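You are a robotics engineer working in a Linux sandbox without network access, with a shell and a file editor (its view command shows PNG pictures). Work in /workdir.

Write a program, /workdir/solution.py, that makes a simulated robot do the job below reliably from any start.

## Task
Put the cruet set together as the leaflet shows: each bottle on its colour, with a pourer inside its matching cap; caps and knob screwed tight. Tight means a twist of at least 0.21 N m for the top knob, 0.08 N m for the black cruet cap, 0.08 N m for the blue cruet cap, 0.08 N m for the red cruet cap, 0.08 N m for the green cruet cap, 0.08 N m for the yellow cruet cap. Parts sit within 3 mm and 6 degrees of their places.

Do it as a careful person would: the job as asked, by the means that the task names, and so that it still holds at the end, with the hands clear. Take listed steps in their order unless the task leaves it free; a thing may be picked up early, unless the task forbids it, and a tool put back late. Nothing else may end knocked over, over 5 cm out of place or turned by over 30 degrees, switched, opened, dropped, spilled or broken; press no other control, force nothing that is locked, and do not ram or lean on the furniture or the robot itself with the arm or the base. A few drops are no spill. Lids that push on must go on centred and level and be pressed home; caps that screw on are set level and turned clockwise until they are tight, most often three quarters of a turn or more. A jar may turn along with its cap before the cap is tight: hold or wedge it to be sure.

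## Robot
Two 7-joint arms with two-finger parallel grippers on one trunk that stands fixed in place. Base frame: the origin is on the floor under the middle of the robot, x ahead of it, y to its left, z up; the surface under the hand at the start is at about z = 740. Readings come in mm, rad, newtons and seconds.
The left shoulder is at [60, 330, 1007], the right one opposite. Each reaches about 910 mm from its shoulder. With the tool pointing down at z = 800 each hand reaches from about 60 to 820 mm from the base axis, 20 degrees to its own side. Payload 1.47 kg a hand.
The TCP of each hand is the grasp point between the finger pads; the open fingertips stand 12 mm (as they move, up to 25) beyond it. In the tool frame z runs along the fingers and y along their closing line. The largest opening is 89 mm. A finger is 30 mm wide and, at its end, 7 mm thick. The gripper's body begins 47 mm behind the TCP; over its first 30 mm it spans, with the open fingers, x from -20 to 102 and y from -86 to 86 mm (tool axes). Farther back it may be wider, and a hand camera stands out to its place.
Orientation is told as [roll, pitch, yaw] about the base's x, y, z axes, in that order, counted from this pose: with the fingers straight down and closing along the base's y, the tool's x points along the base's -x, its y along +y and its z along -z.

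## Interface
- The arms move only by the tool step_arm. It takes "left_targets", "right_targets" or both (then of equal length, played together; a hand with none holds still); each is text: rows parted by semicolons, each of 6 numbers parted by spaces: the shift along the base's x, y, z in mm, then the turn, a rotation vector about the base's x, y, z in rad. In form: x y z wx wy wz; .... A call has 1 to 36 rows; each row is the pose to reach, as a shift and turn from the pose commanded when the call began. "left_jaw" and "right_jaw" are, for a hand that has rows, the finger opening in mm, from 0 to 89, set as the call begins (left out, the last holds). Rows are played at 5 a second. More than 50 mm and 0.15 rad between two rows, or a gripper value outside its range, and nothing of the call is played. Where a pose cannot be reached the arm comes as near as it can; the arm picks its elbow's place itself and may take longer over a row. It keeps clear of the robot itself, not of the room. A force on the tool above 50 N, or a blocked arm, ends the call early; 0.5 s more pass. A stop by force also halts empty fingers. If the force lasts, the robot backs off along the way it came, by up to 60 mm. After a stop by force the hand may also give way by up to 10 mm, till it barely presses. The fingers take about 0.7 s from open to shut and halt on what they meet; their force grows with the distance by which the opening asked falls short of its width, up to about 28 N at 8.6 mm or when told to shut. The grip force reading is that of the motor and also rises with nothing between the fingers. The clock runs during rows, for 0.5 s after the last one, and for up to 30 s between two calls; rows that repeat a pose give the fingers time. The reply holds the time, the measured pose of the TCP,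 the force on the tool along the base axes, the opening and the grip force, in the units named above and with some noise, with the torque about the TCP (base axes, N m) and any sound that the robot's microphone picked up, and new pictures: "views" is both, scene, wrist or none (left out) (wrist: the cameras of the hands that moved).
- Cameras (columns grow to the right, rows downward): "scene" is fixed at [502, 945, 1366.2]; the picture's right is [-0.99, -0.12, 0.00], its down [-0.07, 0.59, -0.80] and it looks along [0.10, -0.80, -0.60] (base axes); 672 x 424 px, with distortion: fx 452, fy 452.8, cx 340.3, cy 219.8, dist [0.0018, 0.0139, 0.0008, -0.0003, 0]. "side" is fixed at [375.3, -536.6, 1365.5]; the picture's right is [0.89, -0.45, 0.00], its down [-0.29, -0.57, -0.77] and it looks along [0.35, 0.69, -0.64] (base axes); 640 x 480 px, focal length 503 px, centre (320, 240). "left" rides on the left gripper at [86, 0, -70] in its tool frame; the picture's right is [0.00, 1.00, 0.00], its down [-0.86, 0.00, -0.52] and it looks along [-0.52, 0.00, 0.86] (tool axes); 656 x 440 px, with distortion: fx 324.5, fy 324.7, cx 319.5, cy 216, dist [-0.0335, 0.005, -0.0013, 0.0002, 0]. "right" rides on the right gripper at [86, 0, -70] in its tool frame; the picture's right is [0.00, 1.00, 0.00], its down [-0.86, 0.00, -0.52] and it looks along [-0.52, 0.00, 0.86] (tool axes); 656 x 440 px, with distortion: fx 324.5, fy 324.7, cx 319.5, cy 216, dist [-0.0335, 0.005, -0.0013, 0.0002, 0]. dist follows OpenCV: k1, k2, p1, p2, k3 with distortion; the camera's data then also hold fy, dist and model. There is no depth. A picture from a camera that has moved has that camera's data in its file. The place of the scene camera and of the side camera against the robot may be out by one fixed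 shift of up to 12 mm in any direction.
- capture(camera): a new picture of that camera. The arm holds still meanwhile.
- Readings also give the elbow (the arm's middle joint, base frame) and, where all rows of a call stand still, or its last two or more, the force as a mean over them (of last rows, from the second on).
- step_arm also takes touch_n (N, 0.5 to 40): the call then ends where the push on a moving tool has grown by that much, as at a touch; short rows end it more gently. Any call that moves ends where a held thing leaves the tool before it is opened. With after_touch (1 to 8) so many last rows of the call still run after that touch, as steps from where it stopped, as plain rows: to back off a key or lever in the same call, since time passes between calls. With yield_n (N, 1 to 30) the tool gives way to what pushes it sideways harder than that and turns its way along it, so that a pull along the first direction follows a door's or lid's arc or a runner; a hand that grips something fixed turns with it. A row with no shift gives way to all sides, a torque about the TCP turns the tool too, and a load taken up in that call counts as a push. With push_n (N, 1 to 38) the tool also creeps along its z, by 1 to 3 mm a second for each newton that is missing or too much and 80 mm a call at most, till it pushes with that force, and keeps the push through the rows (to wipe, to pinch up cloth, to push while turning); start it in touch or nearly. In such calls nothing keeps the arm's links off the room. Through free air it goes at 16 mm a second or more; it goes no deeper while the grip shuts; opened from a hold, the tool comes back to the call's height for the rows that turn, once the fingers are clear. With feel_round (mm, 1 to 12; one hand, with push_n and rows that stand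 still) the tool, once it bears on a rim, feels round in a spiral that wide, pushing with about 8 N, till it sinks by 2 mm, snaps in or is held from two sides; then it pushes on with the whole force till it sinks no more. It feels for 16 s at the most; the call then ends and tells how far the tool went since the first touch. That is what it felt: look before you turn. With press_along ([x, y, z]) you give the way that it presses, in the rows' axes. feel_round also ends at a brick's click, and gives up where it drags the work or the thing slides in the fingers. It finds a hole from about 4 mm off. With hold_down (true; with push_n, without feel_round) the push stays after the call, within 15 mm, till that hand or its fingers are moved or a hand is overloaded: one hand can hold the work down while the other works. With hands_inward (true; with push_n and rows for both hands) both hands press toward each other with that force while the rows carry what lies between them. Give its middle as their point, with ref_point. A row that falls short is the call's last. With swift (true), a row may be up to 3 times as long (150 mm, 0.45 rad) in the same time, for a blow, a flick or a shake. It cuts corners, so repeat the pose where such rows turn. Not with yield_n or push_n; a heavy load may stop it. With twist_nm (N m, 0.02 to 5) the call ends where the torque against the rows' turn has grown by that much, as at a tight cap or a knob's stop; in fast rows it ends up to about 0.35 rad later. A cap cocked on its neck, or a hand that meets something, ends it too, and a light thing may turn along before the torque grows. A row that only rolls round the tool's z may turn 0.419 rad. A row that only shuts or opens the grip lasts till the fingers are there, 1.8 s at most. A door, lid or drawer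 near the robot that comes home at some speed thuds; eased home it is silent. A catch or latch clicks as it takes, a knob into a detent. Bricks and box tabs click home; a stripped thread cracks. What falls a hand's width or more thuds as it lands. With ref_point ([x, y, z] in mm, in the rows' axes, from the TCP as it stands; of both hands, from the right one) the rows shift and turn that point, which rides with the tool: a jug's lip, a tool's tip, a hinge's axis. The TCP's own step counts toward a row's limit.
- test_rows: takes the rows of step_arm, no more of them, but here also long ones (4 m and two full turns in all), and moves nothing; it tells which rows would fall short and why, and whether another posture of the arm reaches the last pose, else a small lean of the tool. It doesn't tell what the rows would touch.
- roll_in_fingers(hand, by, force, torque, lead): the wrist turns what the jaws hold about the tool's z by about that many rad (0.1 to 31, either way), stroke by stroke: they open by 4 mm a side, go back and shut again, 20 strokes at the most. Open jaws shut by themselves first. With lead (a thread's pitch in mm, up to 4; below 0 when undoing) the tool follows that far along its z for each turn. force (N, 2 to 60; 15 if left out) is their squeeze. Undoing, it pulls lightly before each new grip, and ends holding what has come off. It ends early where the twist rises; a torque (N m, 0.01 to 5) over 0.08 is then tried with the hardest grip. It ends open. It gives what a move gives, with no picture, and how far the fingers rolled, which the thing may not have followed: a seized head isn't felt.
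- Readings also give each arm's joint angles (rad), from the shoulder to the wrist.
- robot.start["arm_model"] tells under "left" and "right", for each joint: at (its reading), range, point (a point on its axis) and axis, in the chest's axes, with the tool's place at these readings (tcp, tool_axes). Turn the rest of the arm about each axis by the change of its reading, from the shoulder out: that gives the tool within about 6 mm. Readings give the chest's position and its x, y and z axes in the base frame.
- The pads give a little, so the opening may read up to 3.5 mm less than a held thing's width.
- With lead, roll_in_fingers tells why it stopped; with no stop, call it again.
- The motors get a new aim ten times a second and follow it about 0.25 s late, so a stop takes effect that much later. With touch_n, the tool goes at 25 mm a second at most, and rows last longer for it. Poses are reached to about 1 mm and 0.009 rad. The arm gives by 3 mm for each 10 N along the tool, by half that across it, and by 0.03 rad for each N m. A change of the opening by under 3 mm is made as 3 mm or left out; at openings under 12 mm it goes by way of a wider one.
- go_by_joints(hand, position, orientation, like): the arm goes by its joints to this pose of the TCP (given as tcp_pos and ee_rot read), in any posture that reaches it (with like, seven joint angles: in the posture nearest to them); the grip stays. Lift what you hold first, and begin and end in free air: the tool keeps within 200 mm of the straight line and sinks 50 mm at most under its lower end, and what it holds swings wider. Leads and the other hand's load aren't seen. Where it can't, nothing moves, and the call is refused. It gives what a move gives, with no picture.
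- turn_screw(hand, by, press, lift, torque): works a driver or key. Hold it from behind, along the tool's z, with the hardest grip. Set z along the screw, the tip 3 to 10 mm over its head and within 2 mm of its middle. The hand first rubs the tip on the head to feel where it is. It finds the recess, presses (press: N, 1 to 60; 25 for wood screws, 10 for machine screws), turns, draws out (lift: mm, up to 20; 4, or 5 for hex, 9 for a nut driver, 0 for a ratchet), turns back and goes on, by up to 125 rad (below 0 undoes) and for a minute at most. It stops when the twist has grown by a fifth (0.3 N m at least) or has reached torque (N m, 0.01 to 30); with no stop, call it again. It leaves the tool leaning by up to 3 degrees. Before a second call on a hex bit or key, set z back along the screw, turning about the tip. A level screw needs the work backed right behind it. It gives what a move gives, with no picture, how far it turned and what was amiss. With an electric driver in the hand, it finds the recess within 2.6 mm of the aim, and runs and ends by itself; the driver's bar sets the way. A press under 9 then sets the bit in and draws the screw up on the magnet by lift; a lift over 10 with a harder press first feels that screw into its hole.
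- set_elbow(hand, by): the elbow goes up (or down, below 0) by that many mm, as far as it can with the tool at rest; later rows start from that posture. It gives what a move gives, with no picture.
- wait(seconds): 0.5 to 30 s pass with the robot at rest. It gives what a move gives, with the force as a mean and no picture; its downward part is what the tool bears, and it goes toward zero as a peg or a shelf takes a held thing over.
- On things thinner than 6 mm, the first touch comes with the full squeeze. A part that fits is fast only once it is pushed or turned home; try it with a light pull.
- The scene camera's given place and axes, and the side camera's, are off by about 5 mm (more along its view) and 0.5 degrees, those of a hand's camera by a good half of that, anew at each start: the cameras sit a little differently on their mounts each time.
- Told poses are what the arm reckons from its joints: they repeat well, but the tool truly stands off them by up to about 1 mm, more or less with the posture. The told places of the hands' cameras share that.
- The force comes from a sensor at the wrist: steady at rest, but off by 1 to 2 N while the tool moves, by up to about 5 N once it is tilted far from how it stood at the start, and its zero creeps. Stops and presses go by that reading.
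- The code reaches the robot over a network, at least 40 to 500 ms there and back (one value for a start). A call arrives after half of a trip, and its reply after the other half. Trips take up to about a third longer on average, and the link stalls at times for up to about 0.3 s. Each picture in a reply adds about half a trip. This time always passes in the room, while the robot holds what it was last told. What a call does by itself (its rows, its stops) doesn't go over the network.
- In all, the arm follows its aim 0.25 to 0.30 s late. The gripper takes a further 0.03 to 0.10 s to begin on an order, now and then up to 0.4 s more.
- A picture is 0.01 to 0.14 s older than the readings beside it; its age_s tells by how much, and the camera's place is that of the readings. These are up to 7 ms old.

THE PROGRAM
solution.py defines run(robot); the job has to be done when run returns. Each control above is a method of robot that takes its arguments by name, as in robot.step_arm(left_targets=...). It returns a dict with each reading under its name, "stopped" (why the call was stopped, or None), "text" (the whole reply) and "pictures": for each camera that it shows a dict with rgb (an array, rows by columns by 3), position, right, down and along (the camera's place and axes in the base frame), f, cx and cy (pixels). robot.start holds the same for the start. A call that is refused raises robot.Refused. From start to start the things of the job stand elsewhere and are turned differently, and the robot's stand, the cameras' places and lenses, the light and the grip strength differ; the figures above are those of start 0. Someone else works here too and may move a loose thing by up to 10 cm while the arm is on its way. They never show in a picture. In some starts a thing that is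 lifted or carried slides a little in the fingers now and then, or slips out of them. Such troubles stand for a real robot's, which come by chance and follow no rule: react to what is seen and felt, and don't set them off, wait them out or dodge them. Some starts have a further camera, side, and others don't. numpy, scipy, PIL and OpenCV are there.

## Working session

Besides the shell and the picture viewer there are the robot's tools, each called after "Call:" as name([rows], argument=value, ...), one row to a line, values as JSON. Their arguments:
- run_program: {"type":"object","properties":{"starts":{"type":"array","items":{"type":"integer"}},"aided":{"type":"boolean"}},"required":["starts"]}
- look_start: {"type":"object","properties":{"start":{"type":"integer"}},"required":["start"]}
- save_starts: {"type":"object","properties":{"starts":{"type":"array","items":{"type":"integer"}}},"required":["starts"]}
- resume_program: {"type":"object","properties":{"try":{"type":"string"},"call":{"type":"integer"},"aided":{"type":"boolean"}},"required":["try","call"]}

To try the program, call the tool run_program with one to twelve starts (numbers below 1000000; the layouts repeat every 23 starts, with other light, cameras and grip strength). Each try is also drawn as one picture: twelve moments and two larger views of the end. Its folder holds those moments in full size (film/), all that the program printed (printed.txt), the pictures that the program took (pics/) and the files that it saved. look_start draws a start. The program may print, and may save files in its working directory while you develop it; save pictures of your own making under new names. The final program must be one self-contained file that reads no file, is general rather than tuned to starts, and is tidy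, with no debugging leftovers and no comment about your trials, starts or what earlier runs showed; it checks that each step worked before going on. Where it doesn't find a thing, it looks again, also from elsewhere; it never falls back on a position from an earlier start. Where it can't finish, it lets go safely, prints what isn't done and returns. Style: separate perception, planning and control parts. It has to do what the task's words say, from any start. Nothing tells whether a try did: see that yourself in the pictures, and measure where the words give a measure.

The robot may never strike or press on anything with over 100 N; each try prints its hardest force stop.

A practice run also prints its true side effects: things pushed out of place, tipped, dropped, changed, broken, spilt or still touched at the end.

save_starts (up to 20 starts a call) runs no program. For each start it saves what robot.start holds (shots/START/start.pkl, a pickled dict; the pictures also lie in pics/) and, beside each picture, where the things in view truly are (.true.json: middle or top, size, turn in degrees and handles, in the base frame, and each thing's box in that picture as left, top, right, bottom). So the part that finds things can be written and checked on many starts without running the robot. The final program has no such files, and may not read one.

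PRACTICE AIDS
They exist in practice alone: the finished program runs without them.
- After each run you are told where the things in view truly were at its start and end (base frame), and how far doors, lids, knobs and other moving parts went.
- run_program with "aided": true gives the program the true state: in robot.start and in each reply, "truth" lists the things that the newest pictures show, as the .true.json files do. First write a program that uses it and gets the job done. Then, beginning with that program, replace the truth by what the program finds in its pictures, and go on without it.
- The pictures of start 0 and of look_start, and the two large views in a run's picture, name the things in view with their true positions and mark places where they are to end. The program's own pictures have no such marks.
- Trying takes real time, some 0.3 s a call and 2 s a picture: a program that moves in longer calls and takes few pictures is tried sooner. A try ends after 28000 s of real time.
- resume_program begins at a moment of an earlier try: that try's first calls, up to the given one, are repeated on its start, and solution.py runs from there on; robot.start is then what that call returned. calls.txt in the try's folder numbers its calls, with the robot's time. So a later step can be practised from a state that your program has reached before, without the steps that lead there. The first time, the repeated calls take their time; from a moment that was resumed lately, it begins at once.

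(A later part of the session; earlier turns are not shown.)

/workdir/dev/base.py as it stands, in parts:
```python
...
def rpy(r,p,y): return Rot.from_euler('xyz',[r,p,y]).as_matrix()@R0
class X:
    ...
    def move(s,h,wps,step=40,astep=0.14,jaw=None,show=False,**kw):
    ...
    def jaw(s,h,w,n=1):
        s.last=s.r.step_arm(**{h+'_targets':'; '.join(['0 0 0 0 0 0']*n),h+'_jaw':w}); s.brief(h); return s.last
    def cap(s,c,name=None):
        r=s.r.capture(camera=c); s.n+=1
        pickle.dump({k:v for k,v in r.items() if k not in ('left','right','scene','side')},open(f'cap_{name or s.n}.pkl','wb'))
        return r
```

Call:
run_program(starts=[0], aided=true)

```text
start 0: the program ran to its end; ended at 43 s after 37 calls; force stops 0; side effects: none; picture: runs/003_start0/film.png
truly, at the start (base frame, mm): cruet stand middle [645.0, 214.0, 815.0], turned 3.0 degrees; short sleeve middle [483.0, 530.0, 768.0], turned -117.0 degrees; long sleeve middle [553.0, 571.0, 773.0], turned -62.0 degrees; ring guard middle [678.0, 412.0, 760.0], turned -87.0 degrees; black banded cruet middle [690.0, -69.0, 798.0], turned -43.0 degrees; pourer middle [456.0, -80.0, 753.0], turned -46.0 degrees; blue banded cruet middle [509.0, 32.0, 798.0], turned -87.0 degrees; pourer middle [748.0, -162.0, 763.0], turned -131.0 degrees; red banded cruet middle [683.0, 34.0, 798.0], turned 61.0 degrees; pourer middle [601.0, -48.0, 763.0], turned -7.0 degrees; green banded cruet middle [560.0, -164.0, 798.0], turned -109.0 degrees; pourer middle [797.0, -61.0, 750.0], turned 154.0 degrees; yellow banded cruet middle [606.0, 63.0, 798.0], turned -41.0 degrees; pourer middle [762.0, -102.0, 763.0], turned -141.0 degrees; top knob middle [510.0, 375.0, 763.0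], turned 90.0 degrees; black cruet cap middle [441.0, -179.0, 755.0], turned -83.0 degrees
truly, at the end (base frame, mm): cruet stand middle [645.0, 214.0, 815.0], turned 3.0 degrees; short sleeve middle [483.0, 530.0, 768.0], turned -117.0 degrees; long sleeve middle [553.0, 571.0, 773.0], turned -62.0 degrees; ring guard middle [678.0, 412.0, 760.0], turned -87.0 degrees; black banded cruet middle [690.0, -69.0, 798.0], turned -43.0 degrees; pourer middle [456.0, -80.0, 753.0], turned -46.0 degrees; pourer middle [748.0, -162.0, 763.0], turned -131.0 degrees; red banded cruet middle [683.0, 34.0, 798.0], turned 61.0 degrees; green banded cruet middle [560.0, -164.0, 798.0], turned -109.0 degrees; pourer middle [797.0, -61.0, 750.0], turned 154.0 degrees; yellow banded cruet middle [606.0, 63.0, 798.0], turned -41.0 degrees; pourer middle [762.0, -102.0, 763.0], turned -141.0 degrees; top knob middle [510.0, 375.0, 763.0], turned 90.0 degrees; black cruet cap middle [441.0, -179.0, 755.0], turned -83.0 degrees; blue cruet cap middle [681.0, -172.0, 766.0], turned 93.0 degrees; green cruet cap middle [621.0, -175.0, 766.0], turned 93.0 degrees
] [-0.007, -0.076, -0.002] F [-0.1, -0.5, 0.1] T [0.05, 0.0, 0.0] w 88.9 0.0 q [3.061, -1.197, -1.95, 0.415, -1.098, 1.691, -2.834]
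left t 15.7 [640.3, 270.8, 1009.7] [0.004, 0.0, 0.003] F [0.0, 0.1, -0.1] T [-0.02, 0.0, 0.0] w 88.9 0.1 q [2.377, -1.012, -1.522, 1.356, -1.033, 1.726, -2.491]
left t 17.8 [699.8, 409.6, 850.4] [0.002, 0.0, 0.003] F [0.0, 0.3, -0.1] T [-0.04, 0.0, 0.0] w 88.9 0.1 q [2.295, -1.255, -1.73, 1.283, -1.225, 1.517, -2.737]
left t 19.9 [699.5, 409.7, 876.5] [0.003, 0.262, 0.0] F [0.0, 0.0, -0.3] T [0.0, 0.0, 0.0] w 88.9 0.0 q [2.833, -1.316, -1.876, 0.401, -1.175, 1.951, -3.06]
left t 22.6 [659.4, 214.3, 919.5] [-0.007, 0.002, -0.002] F [0.0, 0.3, -0.4] T [-0.04, 0.01, 0.0] w 88.9 0.0 q [2.498, -1.183, -1.58, 1.395, -1.183, 1.625, -2.382]
left t 26.7 [540.5, 541.3, 840.6] [0.003, -0.003, -0.002] F [-0.1, -0.2, 0.1] T [0.03, -0.01, 0.0] w 88.9 0.1 q [1.6, -1.346, -1.513, 1.888, -1.346, 1.553, -2.793]
left t 28.8 [519.6, 375.2, 819.8] [0.007, -0.004, -0.002] F [-0.1, 0.0, -0.1] T [-0.01, -0.01, 0.0] w 88.9 0.2 q [1.738, -1.326, -1.522, 2.15, -1.346, 1.48, -2.4]
right t 31.2 [460.7, -80.1, 790.0] [-0.002, 0.002, 0.0] F [0.0, 0.2, 0.2] T [-0.03, 0.02, 0.01] w 88.9 0.1 q [1.372, 0.435, -0.82, 2.208, 0.503, 0.693, -2.943]
right t 32.9 [444.0, -178.8, 810.1] [0.004, -0.002, 0.003] F [0.2, 0.4, 0.1] T [-0.05, 0.03, 0.0] w 88.9 0.0 q [1.333, 0.15, -0.946, 2.445, 0.216, 0.616, -2.93]
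right t 36.7 [445.6, -180.2, 801.4] [0.002, 0.002, 1.199] F [-0.1, 0.0, 0.0] T [0.0, -0.01, 0.0] w 88.9 0.1 q [-1.011, 1.789, 1.763, 2.32, -1.602, 1.861, -3.058]
t: 41.8
left_tcp_pos: [519.9, 374.8, 820.0]
left_ee_rot: [0.003, -0.003, -0.002]
left_force: [0.2, 0.2, 0.0]
left_wrist_torque: [-0.03, 0.04, 0.01]
left_width: 88.9
left_grip_force: 0.1
left_joint angles: [1.74, -1.326, -1.522, 2.149, -1.346, 1.48, -2.402]
left_elbow: [158.9, 600.8, 1079.9]
right_tcp_pos: [444.5, -179.0, 799.4]
right_ee_rot: [-0.002, 0.0, -1.496]
right_force: [-0.2, 0.1, 0.2]
right_wrist_torque: [-0.01, -0.01, 0.01]
right_width: 88.9
right_grip_force: 0.0
right_joint angles: [-1.023, 1.724, 1.733, 2.323, -1.573, 1.794, -0.358]
right_elbow: [256.0, -551.0, 969.9]
right joints allow a turn about the tool's z of: [3.316, -2.618]
chest position: [-0.1, 0.1, 1007.2]
chest axes: [[1.0, 0.0, 0.0], [0.0, 1.0, 0.0], [0.0, 0.0, 1.0]]
right t 41.8 [444.5, -179.0, 799.4] [-0.002, 0.0, -1.496] F [-0.2, 0.1, 0.2] T [-0.01, -0.01, 0.01] w 88.9 0.0 q [-1.023, 1.724, 1.733, 2.323, -1.573, 1.794, -0.358]
```

```bash
cd /workdir; ls runs/003_start0 runs/003_start0/pics; head -80 runs/003_start0/printed.txt; cat runs/003_start0/calls.txt | cut -c1-200 | head
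```

```text
runs/003_start0:
calls.txt
cap_1.pkl
cap_10.pkl
cap_11.pkl
cap_12.pkl
cap_13.pkl
cap_14.pkl
cap_15.pkl
cap_16.pkl
cap_17.pkl
cap_18.pkl
cap_19.pkl
cap_2.pkl
cap_20.pkl
cap_3.pkl
cap_4.pkl
cap_5.pkl
cap_6.pkl
cap_7.pkl
cap_8.pkl
cap_9.pkl
film
film.png
pics
printed.txt
solution.py

runs/003_start0/pics:
000_left.json
000_left.png
000_right.json
000_right.png
000_scene.json
000_scene.png
000_side.json
000_side.png
002_left.json
002_left.png
004_left.json
004_left.png
007_left.json
007_left.png
009_left.json
009_left.png
011_left.json
011_left.png
013_left.json
013_left.png
016_left.json
016_left.png
017_scene.json
017_scene.png
018_side.json
018_side.png
022_left.json
022_left.png
024_left.json
024_left.png
026_left.json
026_left.png
029_left.json
029_left.png
032_left.json
032_left.png
034_right.json
034_right.png
036_right.json
036_right.png
039_right.json
039_right.png
042_right.json
042_right.png
043_scene.json
043_scene.png
044_side.json
044_side.png
['Refused', 'start']
t: 2.1
left_tcp_pos: [640.2, 180.2, 1009.8]
left_ee_rot: [-0.004, -0.153, -0.002]
left_force: [-0.3, 0.3, 0.0]
left_wrist_torque: [-0.04, -0.04, -0.01]
left_width: 88.9
left_grip_force: 0.0
left_joint angles: [2.571, -0.529, -2.047, 1.545, -0.56, 1.232, -2.552]
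left_elbow: [227.0, 382.0, 1247.7]
right_tcp_pos: [423.1, -187.4, 1027.7]
right_ee_rot: [0.0, -0.002, 0.002]
right_force: [-0.1, 0.1, 0.1]
right_wrist_torque: [-0.02, 0.0, 0.01]
right_width: 88.9
right_grip_force: 0.0
right_joint angles: [1.417, -0.501, -0.857, 2.157, -0.38, 1.344, -2.428]
right_elbow: [82.0, -445.2, 1281.0]
left joints allow a turn about the tool's z of: [0.698, -5.76]
chest position: [-0.1, 0.1, 1007.2]
chest axes: [[1.0, -0.0002, 0.0], [0.0002, 1.0, 0.0], [0.0, 0.0, 1.0]]
left t 2.1 [640.2, 180.2, 1009.8] [-0.004, -0.153, -0.002] F [-0.3, 0.3, 0.0] T [-0.04, -0.04, -0.01] w 88.9 0.0 q [2.571, -0.529, -2.047, 1.545, -0.56, 1.232, -2.552]
taken
dict_keys(['stopped', 'text', 'taken', 'truth', 'pictures'])
left t 4.6 [775.1, 256.5, 1000.8] [0.003, -0.15, 0.004] F [-0.2, -0.2, -0.3] T [0.01, -0.02, 0.01] w 88.9 0.1 q [3.075, -1.084, -2.271, 0.429, -0.803, 1.616, -2.88]
left t 6.1 [775.4, 247.8, 1000.6] [0.004, -0.155, 0.0] F [-0.3, 0.2, -0.2] T [-0.03, -0.04, -0.01] w 88.9 0.0 q [3.079, -1.1, -2.189, 0.424, -0.881, 1.625, -2.861]
left t 7.5 [775.4, 235.9, 999.8] [0.003, -0.162, 0.0] F [-0.2, 0.0, 0.0] T [0.0, -0.01, 0.0] w 88.9 0.1 q [3.081, -1.11, -2.11, 0.436, -0.958, 1.628, -2.831]
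left t 8.9 [773.2, 224.5, 994.0] [0.002, -0.154, 0.0] F [0.1, -0.1, -0.2] T [0.0, 0.02, 0.0] w 88.9 0.1 q [3.077, -1.133, -2.002, 0.449, -1.058, 1.648, -2.798]
left t 10.6 [772.1, 219.8, 986.9] [0.0, -0.143, 0.001] F [-0.4, -0.3, -0.3] T [0.04, -0.07, 0.01] w 88.9 0.0 q [3.072, -1.152, -1.936, 0.459, -1.117, 1.66, -2.78]
left t 12.2 [768.1, 242.8, 957.9] [-0.007, -0.076, -0.002] F [-0.1, -0.5, 0.1] T [0.05, 0.0, 0.0] w 88.9 0.0 q [3.061, -1.197, -1.95, 0.415, -1.098, 1.691, -2.834]
left t 15.7 [640.3, 270.8, 1009.7] [0.004, 0.0, 0.003] F [0.0, 0.1, -0.1] T [-0.02, 0.0, 0.0] w 88.9 0.1 q [2.377, -1.012, -1.522, 1.356, -1.033, 1.726, -2.491]
left t 17.8 [699.8, 409.6, 850.4] [0.002, 0.0, 0.003] F [0.0, 0.3, -0.1] T [-0.04, 0.0, 0.0] w 88.9 0.1 q [2.295, -1.255, -1.73, 1.283, -1.225, 1.517, -2.737]
left t 19.9 [699.5, 409.7, 876.5] [0.003, 0.262, 0.0] F [0.0, 0.0, -0.3] T [0.0, 0.0, 0.0] w 88.9 0.0 q [2.833, -1.316, -1.876, 0.401, -1.175, 1.951, -3.06]
left t 22.6 [659.4, 214.3, 919.5] [-0.007, 0.002, -0.002] F [0.0, 0.3, -0.4] T [-0.04, 0.01, 0.0] w 88.9 0.0 q [2.498, -1.183, -1.58, 1.395, -1.183, 1.625, -2.382]
left t 26.7 [540.5, 541.3, 840.6] [0.003, -0.003, -0.002] F [-0.1, -0.2, 0.1] T [0.03, -0.01, 0.0] w 88.9 0.1 q [1.6, -1.346, -1.513, 1.888, -1.346, 1.553, -2.793]
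left t 28.8 [519.6, 375.2, 819.8] [0.007, -0.004, -0.002] F [-0.1, 0.0, -0.1] T [-0.01, -0.01, 0.0] w 88.9 0.2 q [1.738, -1.326, -1.522, 2.15, -1.346, 1.48, -2.4]
right t 31.2 [460.7, -80.1, 790.0] [-0.002, 0.002, 0.0] F [0.0, 0.2, 0.2] T [-0.03, 0.02, 0.01] w 88.9 0.1 q [1.372, 0.435, -0.82, 2.208, 0.503, 0.693, -2.943]
right t 32.9 [444.0, -178.8, 810.1] [0.004, -0.002, 0.003] F [0.2, 0.4, 0.1] T [-0.05, 0.03, 0.0] w 88.9 0.0 q [1.333, 0.15, -0.946, 2.445, 0.216, 0.616, -2.93]
right t 36.7 [445.6, -180.2, 801.4] [0.002, 0.002, 1.199] F [-0.1, 0.0, 0.0] T [0.0, -0.01, 0.0] w 88.9 0.1 q [-1.011, 1.789, 1.763, 2.32, -1.602, 1.861, -3.058]
t: 41.8
left_tcp_pos: [519.9, 374.8, 820.0]
left_ee_rot: [0.003, -0.003, -0.002]
left_force: [0.2, 0.2, 0.0]
left_wrist_torque: [-0.03, 0.04, 0.01]
left_width: 88.9
left_grip_force: 0.1
left_joint angles: [1.74, -1.326, -1.522, 2.149, -1.346, 1.48, -2.402]
left_elbow: [158.9, 600.8, 1079.9]
right_tcp_pos: [444.5, -179.0, 799.4]
right_ee_rot: [-0.002, 0.0, -1.496]
right_force: [-0.2, 0.1, 0.2]
right_wrist_torque: [-0.01, -0.01, 0.01]
right_width: 88.9
right_grip_force: 0.0
right_joint angles: [-1.023, 1.724, 1.733, 2.323, -1.573, 1.794, -0.358]
right_elbow: [256.0, -551.0, 969.9]
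right joints allow a turn about the tool's z of: [3.316, -2.618]
chest position: [-0.1, 0.1, 1007.2]
chest axes: [[1.0, 0.0, 0.0], [0.0, 1.0, 0.0], [0.0, 0.0, 1.0]]
right t 41.8 [444.5, -179.0, 799.4] [-0.002, 0.0, -1.496] F [-0.2, 0.1, 0.2] T [-0.01, -0.01, 0.01] w 88.9 0.0 q [-1.023, 1.724, 1.733, 2.323, -1.573, 1.794, -0.358]
1 2.1 s step_arm
2 2.3 s capture
3 4.6 s step_arm
4 4.8 s capture
5 6.1 s step_arm
6 6.3 s capture
7 7.5 s step_arm
8 7.7 s capture
9 8.9 s step_arm
10 9.2 s capture
```

View /workdir/runs/003_start0/film.png

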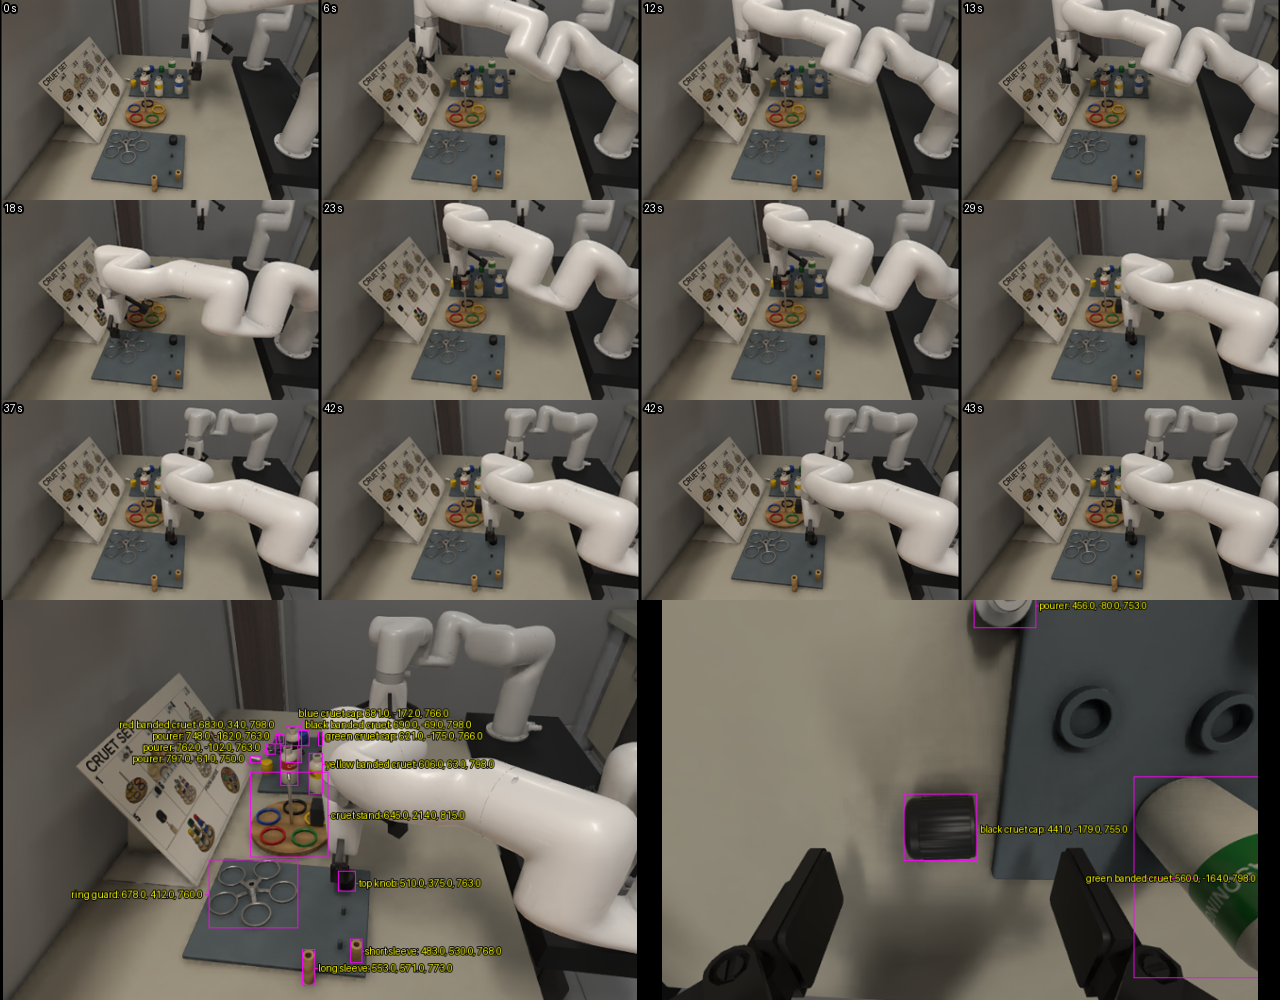

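```bash
cd /workdir; cat > dev/mont.py <<'EOF'
import sys,cv2,numpy as np,glob
# usage: mont.py out cols scale rot files...
out,cols,sc,rot=sys.argv[1],int(sys.argv[2]),float(sys.argv[3]),int(sys.argv[4])
ims=[]
for f in sys.argv[5:]:
    im=cv2.imread(f)
    if rot: im=im[::-1,::-1].copy()
    im=cv2.resize(im,(int(656*sc),int(440*sc)),interpolation=cv2.INTER_CUBIC if sc>1 else cv2.INTER_AREA)
    cv2.putText(im,f.split('/')[-1][:-4],(4,14),0,0.5,(0,255,255),1)
    ims.append(im)
while len(ims)%cols: ims.append(ims[0]*0)
cv2.imwrite(out,np.vstack([np.hstack(ims[i:i+cols]) for i in range(0,len(ims),cols)]))
EOF
P=runs/003_start0/pics; python3 dev/mont.py tmp/a.png 1 2.6 1 $P/016_left.png;  python3 dev/mont.py tmp/b.png 3 1 0 $P/0{22,24,26,29,32}_left.png $P/0{34,36,39,42}_right.png
```

```text
(no output)
```

View /workdir/tmp/a.png

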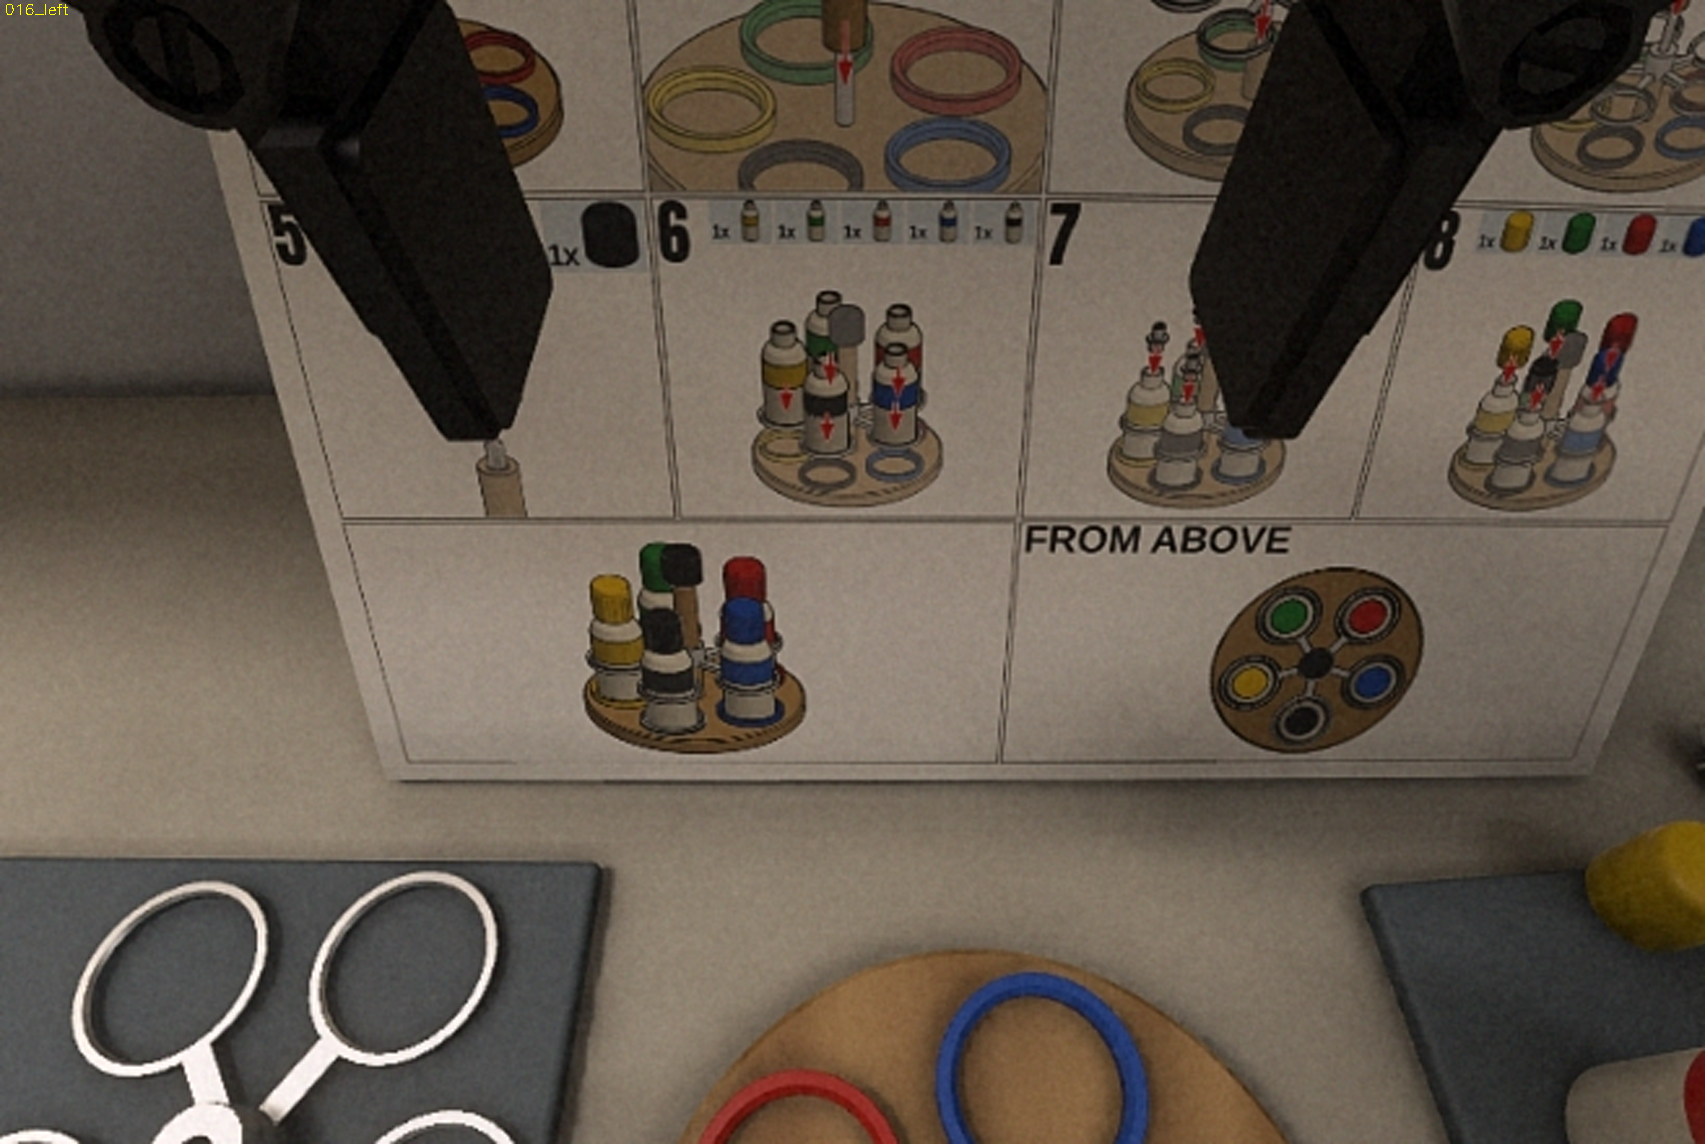

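View /workdir/tmp/b.png

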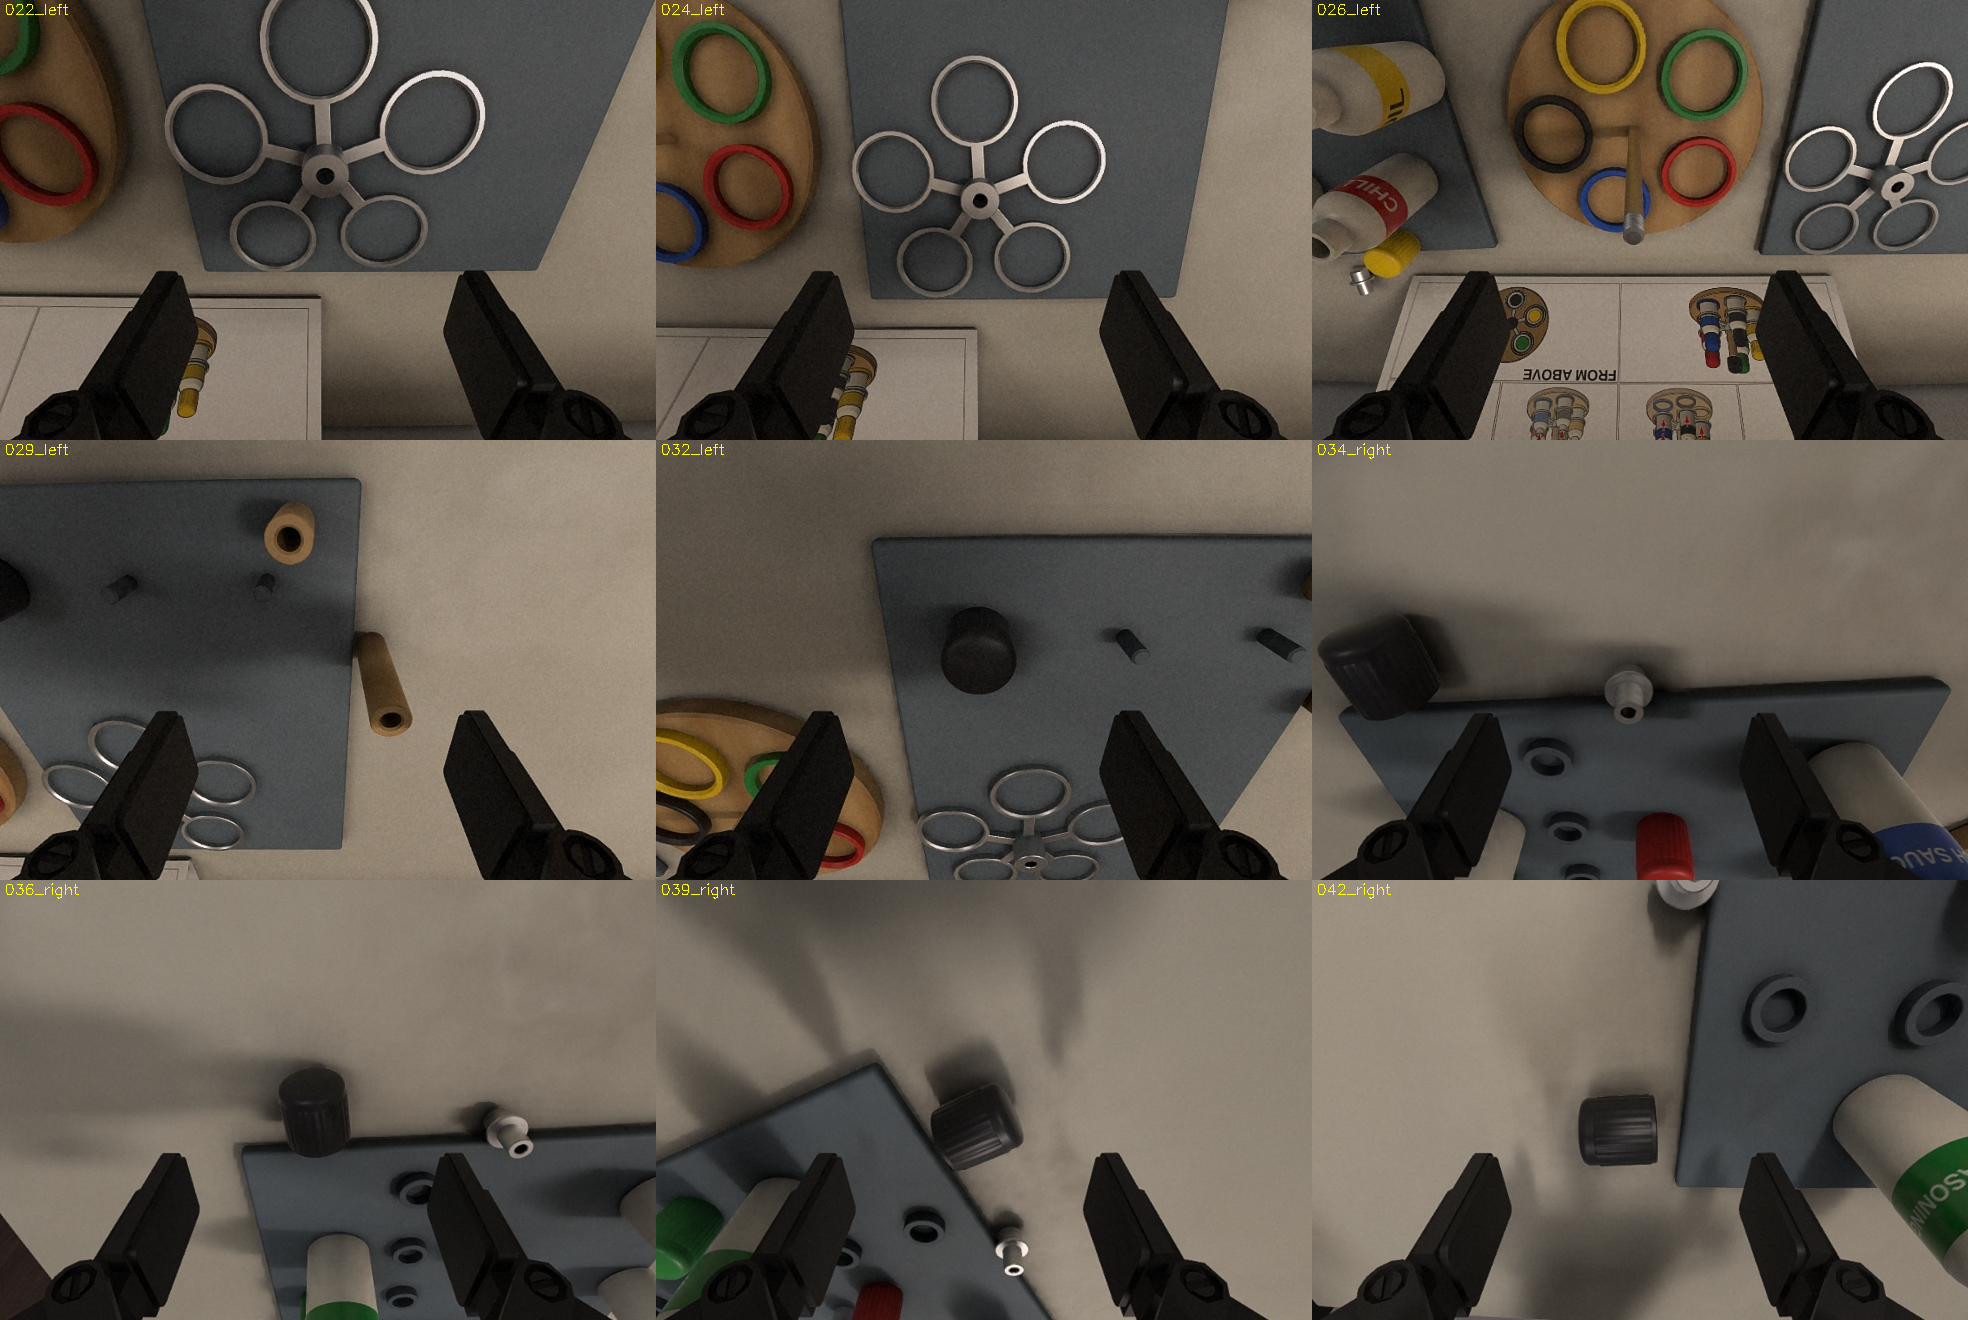

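```bash
cd /workdir; cat >> dev/base.py <<'EOF'
def tool(az,tilt):
    """camera side toward azimuth az; tool leaning so that its tip points toward az by tilt"""
    a=np.array([np.cos(az),np.sin(az),0]); up=np.array([0,0,1.])
    z=a*np.sin(tilt)-up*np.cos(tilt); x=a*np.cos(tilt)+up*np.sin(tilt)
    return np.c_[x,np.cross(z,x),z]
D=np.radians
def lookat(target,az,tilt,dist):
    Q=tool(az,tilt); al=Q@np.array([-.517,0,.856]); cam=np.array(target,float)-al*dist
    return cam-Q@np.array([86,0,-70.]),Q
EOF
cat > dev/e2.py <<'EOF'
def run(robot):
    x=X(robot)
    x.move('left',[((680,260,1000),rpy(0,-0.6,0))]); x.cap('left','leaf1')
    x.move('left',[((800,240,1000),rpy(0,-0.6,0))]); x.cap('left','leaf2')
    x.move('left',[((800,100,1000),rpy(0,-0.6,0))]); x.cap('left','leaf3')
    x.move('left',[((450,330,1000),rpy(0,0,0))])
    x.last=robot.go_by_joints(hand='left',position=[450,330,1000],orientation=[0,0,3.14159],like=[0,0,0,2,0,1.3,0]); print(x.last['text'])
    x.last=robot.go_by_joints(hand='right',position=[450,-330,1000],orientation=[0,0,3.14159],like=[0,0,0,2,0,1.3,0]); print(x.last['text'])
    x.cap('scene','s1'); x.cap('side','s2')
    print(robot.test_rows(right_targets='200 0 0 0 0 0; 400 0 0 0 0 0'))
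    # right camera looks at left hand
    x.move('right',[lookat((420,180,1030),D(90),D(110),300)])
    for az in (0,90,-90):
        x.move('left',[((420,180,980),tool(0,0)),((420,180,980),tool(D(az),0))],jaw=89); x.cap('right',f'g{az}_89'); 
        if az==0:
            x.cap('left','own89')
            for w in (60,42,31,20,10,0):
                x.jaw('left',w); x.cap('right',f'g{az}_{w}'); x.cap('left',f'own{w}')
    x.cap('scene','s3')
    x.move('right',[((450,-250,1000),tool(D(20),0))])
    # side views of the parts
    x.move('left',[((420,300,980),tool(0,0)),lookat((645,214,850),D(-20),D(100),230)]); x.cap('left','stand_side')
    x.move('left',[lookat((645,214,885),D(-20),D(90),150)],jaw=89); x.cap('left','rod_side')
    x.move('left',[lookat((509,32,830),D(-60),D(90),250),lookat((509,32,820),D(-60),D(95),140)],jaw=89); x.cap('left','bottle_side')
    x.move('left',[lookat((509,32,830),D(-60),D(90),250),lookat((509,32,847),D(-60),D(30),130)],jaw=89); x.cap('left','bottle_top')
    x.move('left',[((450,330,1000),tool(0,0))])
    x.move('right',[lookat((456,-80,753),D(30),D(60),250),lookat((456,-80,753),D(30),D(70),150)]); x.cap('right','pourer_side')
    x.cap('side','s4')
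EOF
cat dev/base.py dev/e2.py > solution.py
```

```text
(no output)
```

Call:
run_program(starts=[0], aided=true)

```text
start 0: the program ran to its end; ended at 73 s after 52 calls; force stops 0; side effects: none; picture: runs/004_start0/film.png
truly, at the start (base frame, mm): cruet stand middle [645.0, 214.0, 815.0], turned 3.0 degrees; short sleeve middle [483.0, 530.0, 768.0], turned -117.0 degrees; long sleeve middle [553.0, 571.0, 773.0], turned -62.0 degrees; ring guard middle [678.0, 412.0, 760.0], turned -87.0 degrees; black banded cruet middle [690.0, -69.0, 798.0], turned -43.0 degrees; pourer middle [456.0, -80.0, 753.0], turned -46.0 degrees; blue banded cruet middle [509.0, 32.0, 798.0], turned -87.0 degrees; pourer middle [748.0, -162.0, 763.0], turned -131.0 degrees; red banded cruet middle [683.0, 34.0, 798.0], turned 61.0 degrees; pourer middle [601.0, -48.0, 763.0], turned -7.0 degrees; green banded cruet middle [560.0, -164.0, 798.0], turned -109.0 degrees; pourer middle [797.0, -61.0, 750.0], turned 154.0 degrees; yellow banded cruet middle [606.0, 63.0, 798.0], turned -41.0 degrees; pourer middle [762.0, -102.0, 763.0], turned -141.0 degrees; top knob middle [510.0, 375.0, 763.0], turned 90.0 degrees; black cruet cap middle [441.0, -179.0, 755.0], turned -83.0 degrees
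truly, at the end (base frame, mm): cruet stand middle [645.0, 214.0, 815.0], turned 3.0 degrees; short sleeve middle [483.0, 530.0, 768.0], turned -117.0 degrees; long sleeve middle [553.0, 571.0, 773.0], turned -62.0 degrees; ring guard middle [678.0, 412.0, 760.0], turned -87.0 degrees; black banded cruet middle [690.0, -69.0, 798.0], turned -43.0 degrees; pourer middle [456.0, -80.0, 753.0], turned -46.0 degrees; blue banded cruet middle [509.0, 32.0, 798.0], turned -87.0 degrees; pourer middle [748.0, -162.0, 763.0], turned -131.0 degrees; red banded cruet middle [683.0, 34.0, 798.0], turned 61.0 degrees; pourer middle [601.0, -48.0, 763.0], turned -7.0 degrees; green banded cruet middle [560.0, -164.0, 798.0], turned -109.0 degrees; pourer middle [797.0, -61.0, 750.0], turned 154.0 degrees; yellow banded cruet middle [606.0, 63.0, 798.0], turned -41.0 degrees; pourer middle [762.0, -102.0, 763.0], turned -141.0 degrees; top knob middle [510.0, 375.0, 763.0], turned 90.0 degrees; black cruet cap middle [441.0, -179.0, 755.0], turned -83.0 degrees
0.0, -0.005, 3.141] F [0.1, 0.0, -0.1] T [0.0, 0.01, 0.0] w 42.1 0.1 q [0.155, -0.278, 0.22, 2.281, 0.068, 1.138, 0.337]
left t 29.0 [419.7, 179.6, 980.4] [0.0, -0.005, 3.141] F [-0.2, 0.0, -0.4] T [-0.01, -0.02, 0.0] w 30.8 0.0 q [0.155, -0.278, 0.22, 2.281, 0.068, 1.138, 0.337]
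left t 30.8 [419.7, 179.6, 980.4] [0.0, -0.005, 3.141] F [0.1, 0.1, 0.0] T [-0.02, 0.02, 0.0] w 19.9 0.0 q [0.155, -0.278, 0.22, 2.281, 0.068, 1.138, 0.337]
left t 32.7 [419.7, 179.6, 980.4] [0.0, -0.005, 3.141] F [-0.1, 0.2, -0.3] T [-0.03, -0.01, 0.0] w 10.1 0.0 q [0.155, -0.278, 0.22, 2.281, 0.068, 1.138, 0.337]
left t 34.5 [419.7, 179.6, 980.4] [0.0, -0.005, 3.141] F [0.0, 0.1, -0.1] T [-0.02, 0.01, 0.0] w 0.0 22.8 q [0.155, -0.278, 0.22, 2.281, 0.068, 1.138, 0.337]
left t 38.6 [420.7, 179.6, 979.6] [0.0, 0.0, -1.567] F [0.2, 0.2, -0.2] T [-0.03, 0.02, 0.0] w 88.9 0.0 q [-0.047, -0.297, 0.403, 2.283, 0.126, 1.134, 1.862]
left t 44.5 [419.9, 180.5, 980.1] [-0.001, 0.0, 1.567] F [0.0, 0.1, -0.1] T [-0.02, 0.01, 0.0] w 88.9 0.2 q [0.349, -0.278, 0.04, 2.29, 0.012, 1.127, -1.19]
right t 49.9 [449.4, -249.5, 1000.5] [-0.002, -0.002, -2.794] F [-0.1, 0.2, 0.3] T [-0.02, -0.01, 0.0] w 88.9 0.0 q [0.216, -0.26, -0.012, 2.215, -0.002, 1.189, -0.141]
STOPPED stopped in row 25 (left hand): the arm was blocked (forearm on something outside); the commanded pose is now the measured one
left t 56.5 [511.4, 260.1, 874.4] [2.492, 1.524, -0.981] F [-0.6, -0.3, -0.1] T [-0.08, 0.04, 0.09] w 88.9 0.0 q [2.227, -1.262, -2.395, 2.672, -0.712, -1.541, -0.913]
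left t 58.2 [590.7, 233.9, 877.4] [-2.705, 1.564, 0.082] F [-0.6, -0.6, 0.1] T [-0.06, 0.08, 0.12] w 88.9 0.1 q [2.262, -1.309, -2.238, 2.461, -0.567, -1.321, -0.935]
STOPPED stopped in row 7 (left hand): the arm was blocked (forearm on something outside); the commanded pose is now the measured one
left t 61.5 [438.9, 152.6, 881.6] [-0.653, 1.567, 1.459] F [-0.6, -0.6, 0.1] T [-0.07, 0.06, 0.14] w 88.9 0.0 q [2.084, -1.154, -2.45, 2.628, -1.41, -0.937, -0.529]
left t 64.3 [490.9, 63.8, 873.9] [-0.007, 0.522, 2.091] F [-0.4, -1.0, 0.0] T [0.08, -0.03, 0.06] w 88.9 0.1 q [2.164, -0.597, -1.747, 2.4, -0.85, 0.305, -0.012]
left t 67.4 [449.0, 330.1, 999.4] [0.007, 0.004, -3.138] F [-0.1, -0.1, -0.2] T [0.01, -0.02, 0.0] w 88.9 0.1 q [1.206, -0.614, -0.99, 2.22, -0.515, 1.321, 0.452]
right t 72.7 [390.0, -119.6, 805.9] [-0.004, 1.147, -2.623] F [-0.1, 0.0, 0.4] T [-0.02, 0.05, -0.03] w 88.9 0.1 q [2.468, -0.066, -1.897, 2.936, -3.058, 0.967, 3.058]
```

```bash
cd /workdir; head -60 runs/004_start0/printed.txt | cut -c1-400; P=runs/004_start0/pics; ls $P/*.png; python3 dev/mont.py tmp/a.png 2 1.5 1 $(ls $P/*.png | sed -n 5,7p); python3 dev/mont.py tmp/b.png 3 1 1 $(ls $P/*right.png | sed -n 2,10p); python3 dev/mont.py tmp/c.png 3 1 0 $(ls $P/*left.png | sed -n 5,20p) $(ls $P/*right.png | tail -1)
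```

```text
left t 2.1 [679.9, 259.5, 1000.2] [-0.002, -0.598, 0.005] F [-0.8, -0.1, -0.4] T [-0.01, -0.11, 0.01] w 88.9 0.0 q [2.215, -0.335, -2.018, 1.965, -0.752, 0.52, -2.487]
left t 4.0 [800.2, 241.1, 999.7] [-0.002, -0.602, -0.002] F [-0.7, -0.1, 0.5] T [-0.01, -0.05, 0.01] w 88.9 0.1 q [2.669, -0.747, -2.253, 1.37, -0.93, 0.768, -2.517]
left t 5.8 [800.1, 101.7, 1000.7] [0.007, -0.602, 0.002] F [-0.1, 0.8, 0.2] T [-0.08, 0.0, -0.04] w 88.9 0.0 q [3.026, -0.853, -2.323, 1.122, -1.023, 0.93, -2.342]
left t 9.1 [450.0, 327.4, 999.1] [-0.005, -0.005, -0.002] F [0.0, -0.3, -0.1] T [0.02, 0.01, 0.0] w 88.9 0.1 q [1.216, -0.616, -0.993, 2.218, -0.518, 1.319, -2.686]
t: 13.1
left_tcp_pos: [450.0, 330.3, 999.7]
left_ee_rot: [0.0, 0.003, 3.14]
left_force: [-0.1, 0.1, -0.1]
left_wrist_torque: [-0.02, -0.02, 0.0]
left_width: 88.9
left_grip_force: 0.1
left_joint angles: [0.012, -0.29, -0.012, 2.244, -0.003, 1.183, 0.002]
left_elbow: [27.0, 330.9, 1302.9]
right_tcp_pos: [423.2, -187.3, 1027.6]
right_ee_rot: [0.0, -0.002, 0.002]
right_force: [0.0, 0.0, 0.1]
right_wrist_torque: [0.0, 0.02, 0.01]
right_width: 88.9
right_grip_force: 0.1
right_joint angles: [1.417, -0.499, -0.857, 2.157, -0.38, 1.344, -2.428]
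right_elbow: [82.0, -445.2, 1281.0]
chest position: [0.0, 0.1, 1007.2]
chest axes: [[1.0, 0.0, -0.0001], [0.0, 1.0, 0.0], [0.0001, 0.0, 1.0]]
t: 16.7
left_tcp_pos: [449.9, 330.3, 999.7]
left_ee_rot: [0.0, 0.003, 3.14]
left_force: [0.1, 0.0, -0.3]
left_wrist_torque: [-0.01, 0.01, 0.0]
left_width: 88.9
left_grip_force: 0.1
left_joint angles: [0.012, -0.29, -0.012, 2.244, -0.003, 1.183, 0.0]
left_elbow: [27.0, 330.9, 1302.9]
right_tcp_pos: [449.9, -329.8, 999.7]
right_ee_rot: [0.0, -0.002, -3.142]
right_force: [-0.1, 0.3, -0.2]
right_wrist_torque: [-0.05, 0.01, 0.02]
right_width: 88.9
right_grip_force: 0.1
right_joint angles: [0.003, -0.286, -0.002, 2.241, -0.002, 1.189, 0.0]
right_elbow: [26.8, -330.0, 1303.0]
chest position: [-0.1, 0.1, 1007.2]
chest axes: [[1.0, 0.0, 0.0], [0.0, 1.0, 0.0], [0.0, 0.0, 1.0]]
{'stopped': None, 'text': 'right hand would fall short: row 2 (row 2: the arm is stretched; short by 111.0 mm and 0.0 rad; no clear posture reaches the last pose from here)', 'right hand would fall short': 'row 2 (row 2: the arm is stretched; short by 111.0 mm and 0.0 rad; no clear posture reaches the last pose from here)', 'truth': [{'name': 'cruet stand', 'centre': [645.0, 214.0, 815.0], 'size':
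right t 21.7 [420.1, -19.2, 1031.1] [3.129, 1.217, 1.562] F [0.1, 0.0, 0.0] T [0.02, 0.02, -0.07] w 88.9 0.1 q [2.155, -0.546, -1.93, 2.463, 1.646, 1.368, -2.756]
left t 23.5 [419.6, 179.1, 980.4] [-0.002, -0.005, 3.141] F [0.0, 0.1, -0.1] T [-0.02, 0.0, 0.0] w 88.9 0.1 q [0.155, -0.276, 0.22, 2.279, 0.066, 1.138, 0.339]
left t 25.3 [419.7, 179.6, 980.4] [0.0, -0.005, 3.141] F [0.0, -0.1, -0.2] T [0.01, 0.0, 0.0] w 60.1 0.1 q [0.155, -0.278, 0.22, 2.281, 0.068, 1.138, 0.337]
left t 27.1 [419.7, 179.6, 980.4] [0.0, -0.005, 3.141] F [0.1, 0.0, -0.1] T [0.0, 0.01, 0.0] w 42.1 0.1 q [0.155, -0.278, 0.22, 2.281, 0.068, 1.138, 0.337]
left t 29.0 [419.7, 179.6, 980.4] [0.0, -0.005, 3.141] F [-0.2, 0.0, -0.4] T [-0.01, -0.02, 0.0] w 30.8 0.0 q [0.155, -0.278, 0.22, 2.281, 0.068, 1.138, 0.337]
left t 30.8 [419.7, 179.6, 980.4] [0.0, -0.005, 3.141] F [0.1, 0.1, 0.0] T [-0.02, 0.02, 0.0] w 19.9 0.0 q [0.155, -0.278, 0.22, 2.281, 0.068, 1.138, 0.337]
left t 32.7 [419.7, 179.6, 980.4] [0.0, -0.005, 3.141] F [-0.1, 0.2, -0.3] T [-0.03, -0.01, 0.0] w 10.1 0.0 q [0.155, -0.278, 0.22, 2.281, 0.068, 1.138, 0.337]
left t 34.5 [419.7, 179.6, 980.4] [0.0, -0.005, 3.141] F [0.0, 0.1, -0.1] T [-0.02, 0.01, 0.0] w 0.0 22.8 q [0.155, -0.278, 0.22, 2.281, 0.068, 1.138, 0.337]
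left t 38.6 [420.7, 179.6, 979.6] [0.0, 0.0, -1.567] F [0.2, 0.2, -0.2] T [-0.03, 0.02, 0.0] w 88.9 0.0 q [-0.047, -0.297, 0.403, 2.283, 0.126, 1.134, 1.862]
left t 44.5 [419.9, 180.5, 980.1] [-0.001, 0.0, 1.567] F [0.0, 0.1, -0.1] T [-0.02, 0.01, 0.0] w 88.9 0.2 q [0.349, -0.278, 0.04, 2.29, 0.012, 1.127, -1.19]
right t 49.9 [449.4, -249.5, 1000.5] [-0.002, -0.002, -2.794] F [-0.1, 0.2, 0.3] T [-0.02, -0.01, 0.0] w 88.9 0.0 q [0.216, -0.26, -0.012, 2.215, -0.002, 1.189, -0.141]
STOPPED stopped in row 25 (left hand): the arm was blocked (forearm on something outside); the commanded pose is now the measured one
left t 56.5 [511.4, 260.1, 874.4] [2.492, 1.524, -0.981] F [-0.6, -0.3, -0.1] T [-0.08, 0.04, 0.09] w 88.9 0.0 q [2.227, -1.262, -2.395, 2.672, -0.712, -1.541, -0.913]
left t 58.2 [590.7, 233.9, 877.4] [-2.705, 1.564, 0.082] F [-0.6, -0.6, 0.1] T [-0.06, 0.08, 0.12] w 88.9 0.1 q [2.262, -1.309, -2.238, 2.461, -0.567, -1.321, -0.935]
STOPPED stopped in row 7 (left hand): the arm was blocked (forearm on something outside); the commanded pose is now the measured one
left t 61.5 [438.9, 152.6, 881.6] [-0.653, 1.567, 1.459] F [-0.6, -0.6, 0.1] T [-0.07, 0.06, 0.14] w 88.9 0.0 q [2.084, -1.154, -2.45, 2.628, -1.41, -0.937, -0.529]
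left t 64.3 [490.9, 63.8, 873.9] [-0.007, 0.522, 2.091] F [-0.4, -1.0, 0.0] T [0.08, -0.03, 0.06] w 88.9 0.1 q [2.164, -0.597, -1.747, 2.4, -0.85, 0.305, -0.012]
runs/004_start0/pics/000_left.png
runs/004_start0/pics/000_right.png
runs/004_start0/pics/000_scene.png
runs/004_start0/pics/000_side.png
runs/004_start0/pics/002_left.png
runs/004_start0/pics/004_left.png
runs/004_start0/pics/007_left.png
runs/004_start0/pics/012_scene.png
runs/004_start0/pics/013_side.png
runs/004_start0/pics/018_right.png
runs/004_start0/pics/019_left.png
runs/004_start0/pics/021_right.png
runs/004_start0/pics/022_left.png
runs/004_start0/pics/024_right.png
runs/004_start0/pics/025_left.png
runs/004_start0/pics/028_right.png
runs/004_start0/pics/029_left.png
runs/004_start0/pics/031_right.png
runs/004_start0/pics/032_left.png
runs/004_start0/pics/034_right.png
runs/004_start0/pics/035_left.png
runs/004_start0/pics/038_right.png
runs/004_start0/pics/039_left.png
runs/004_start0/pics/041_right.png
runs/004_start0/pics/044_right.png
runs/004_start0/pics/045_scene.png
runs/004_start0/pics/049_left.png
runs/004_start0/pics/051_left.png
runs/004_start0/pics/053_left.png
runs/004_start0/pics/056_left.png
runs/004_start0/pics/061_right.png
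runs/004_start0/pics/062_side.png
```

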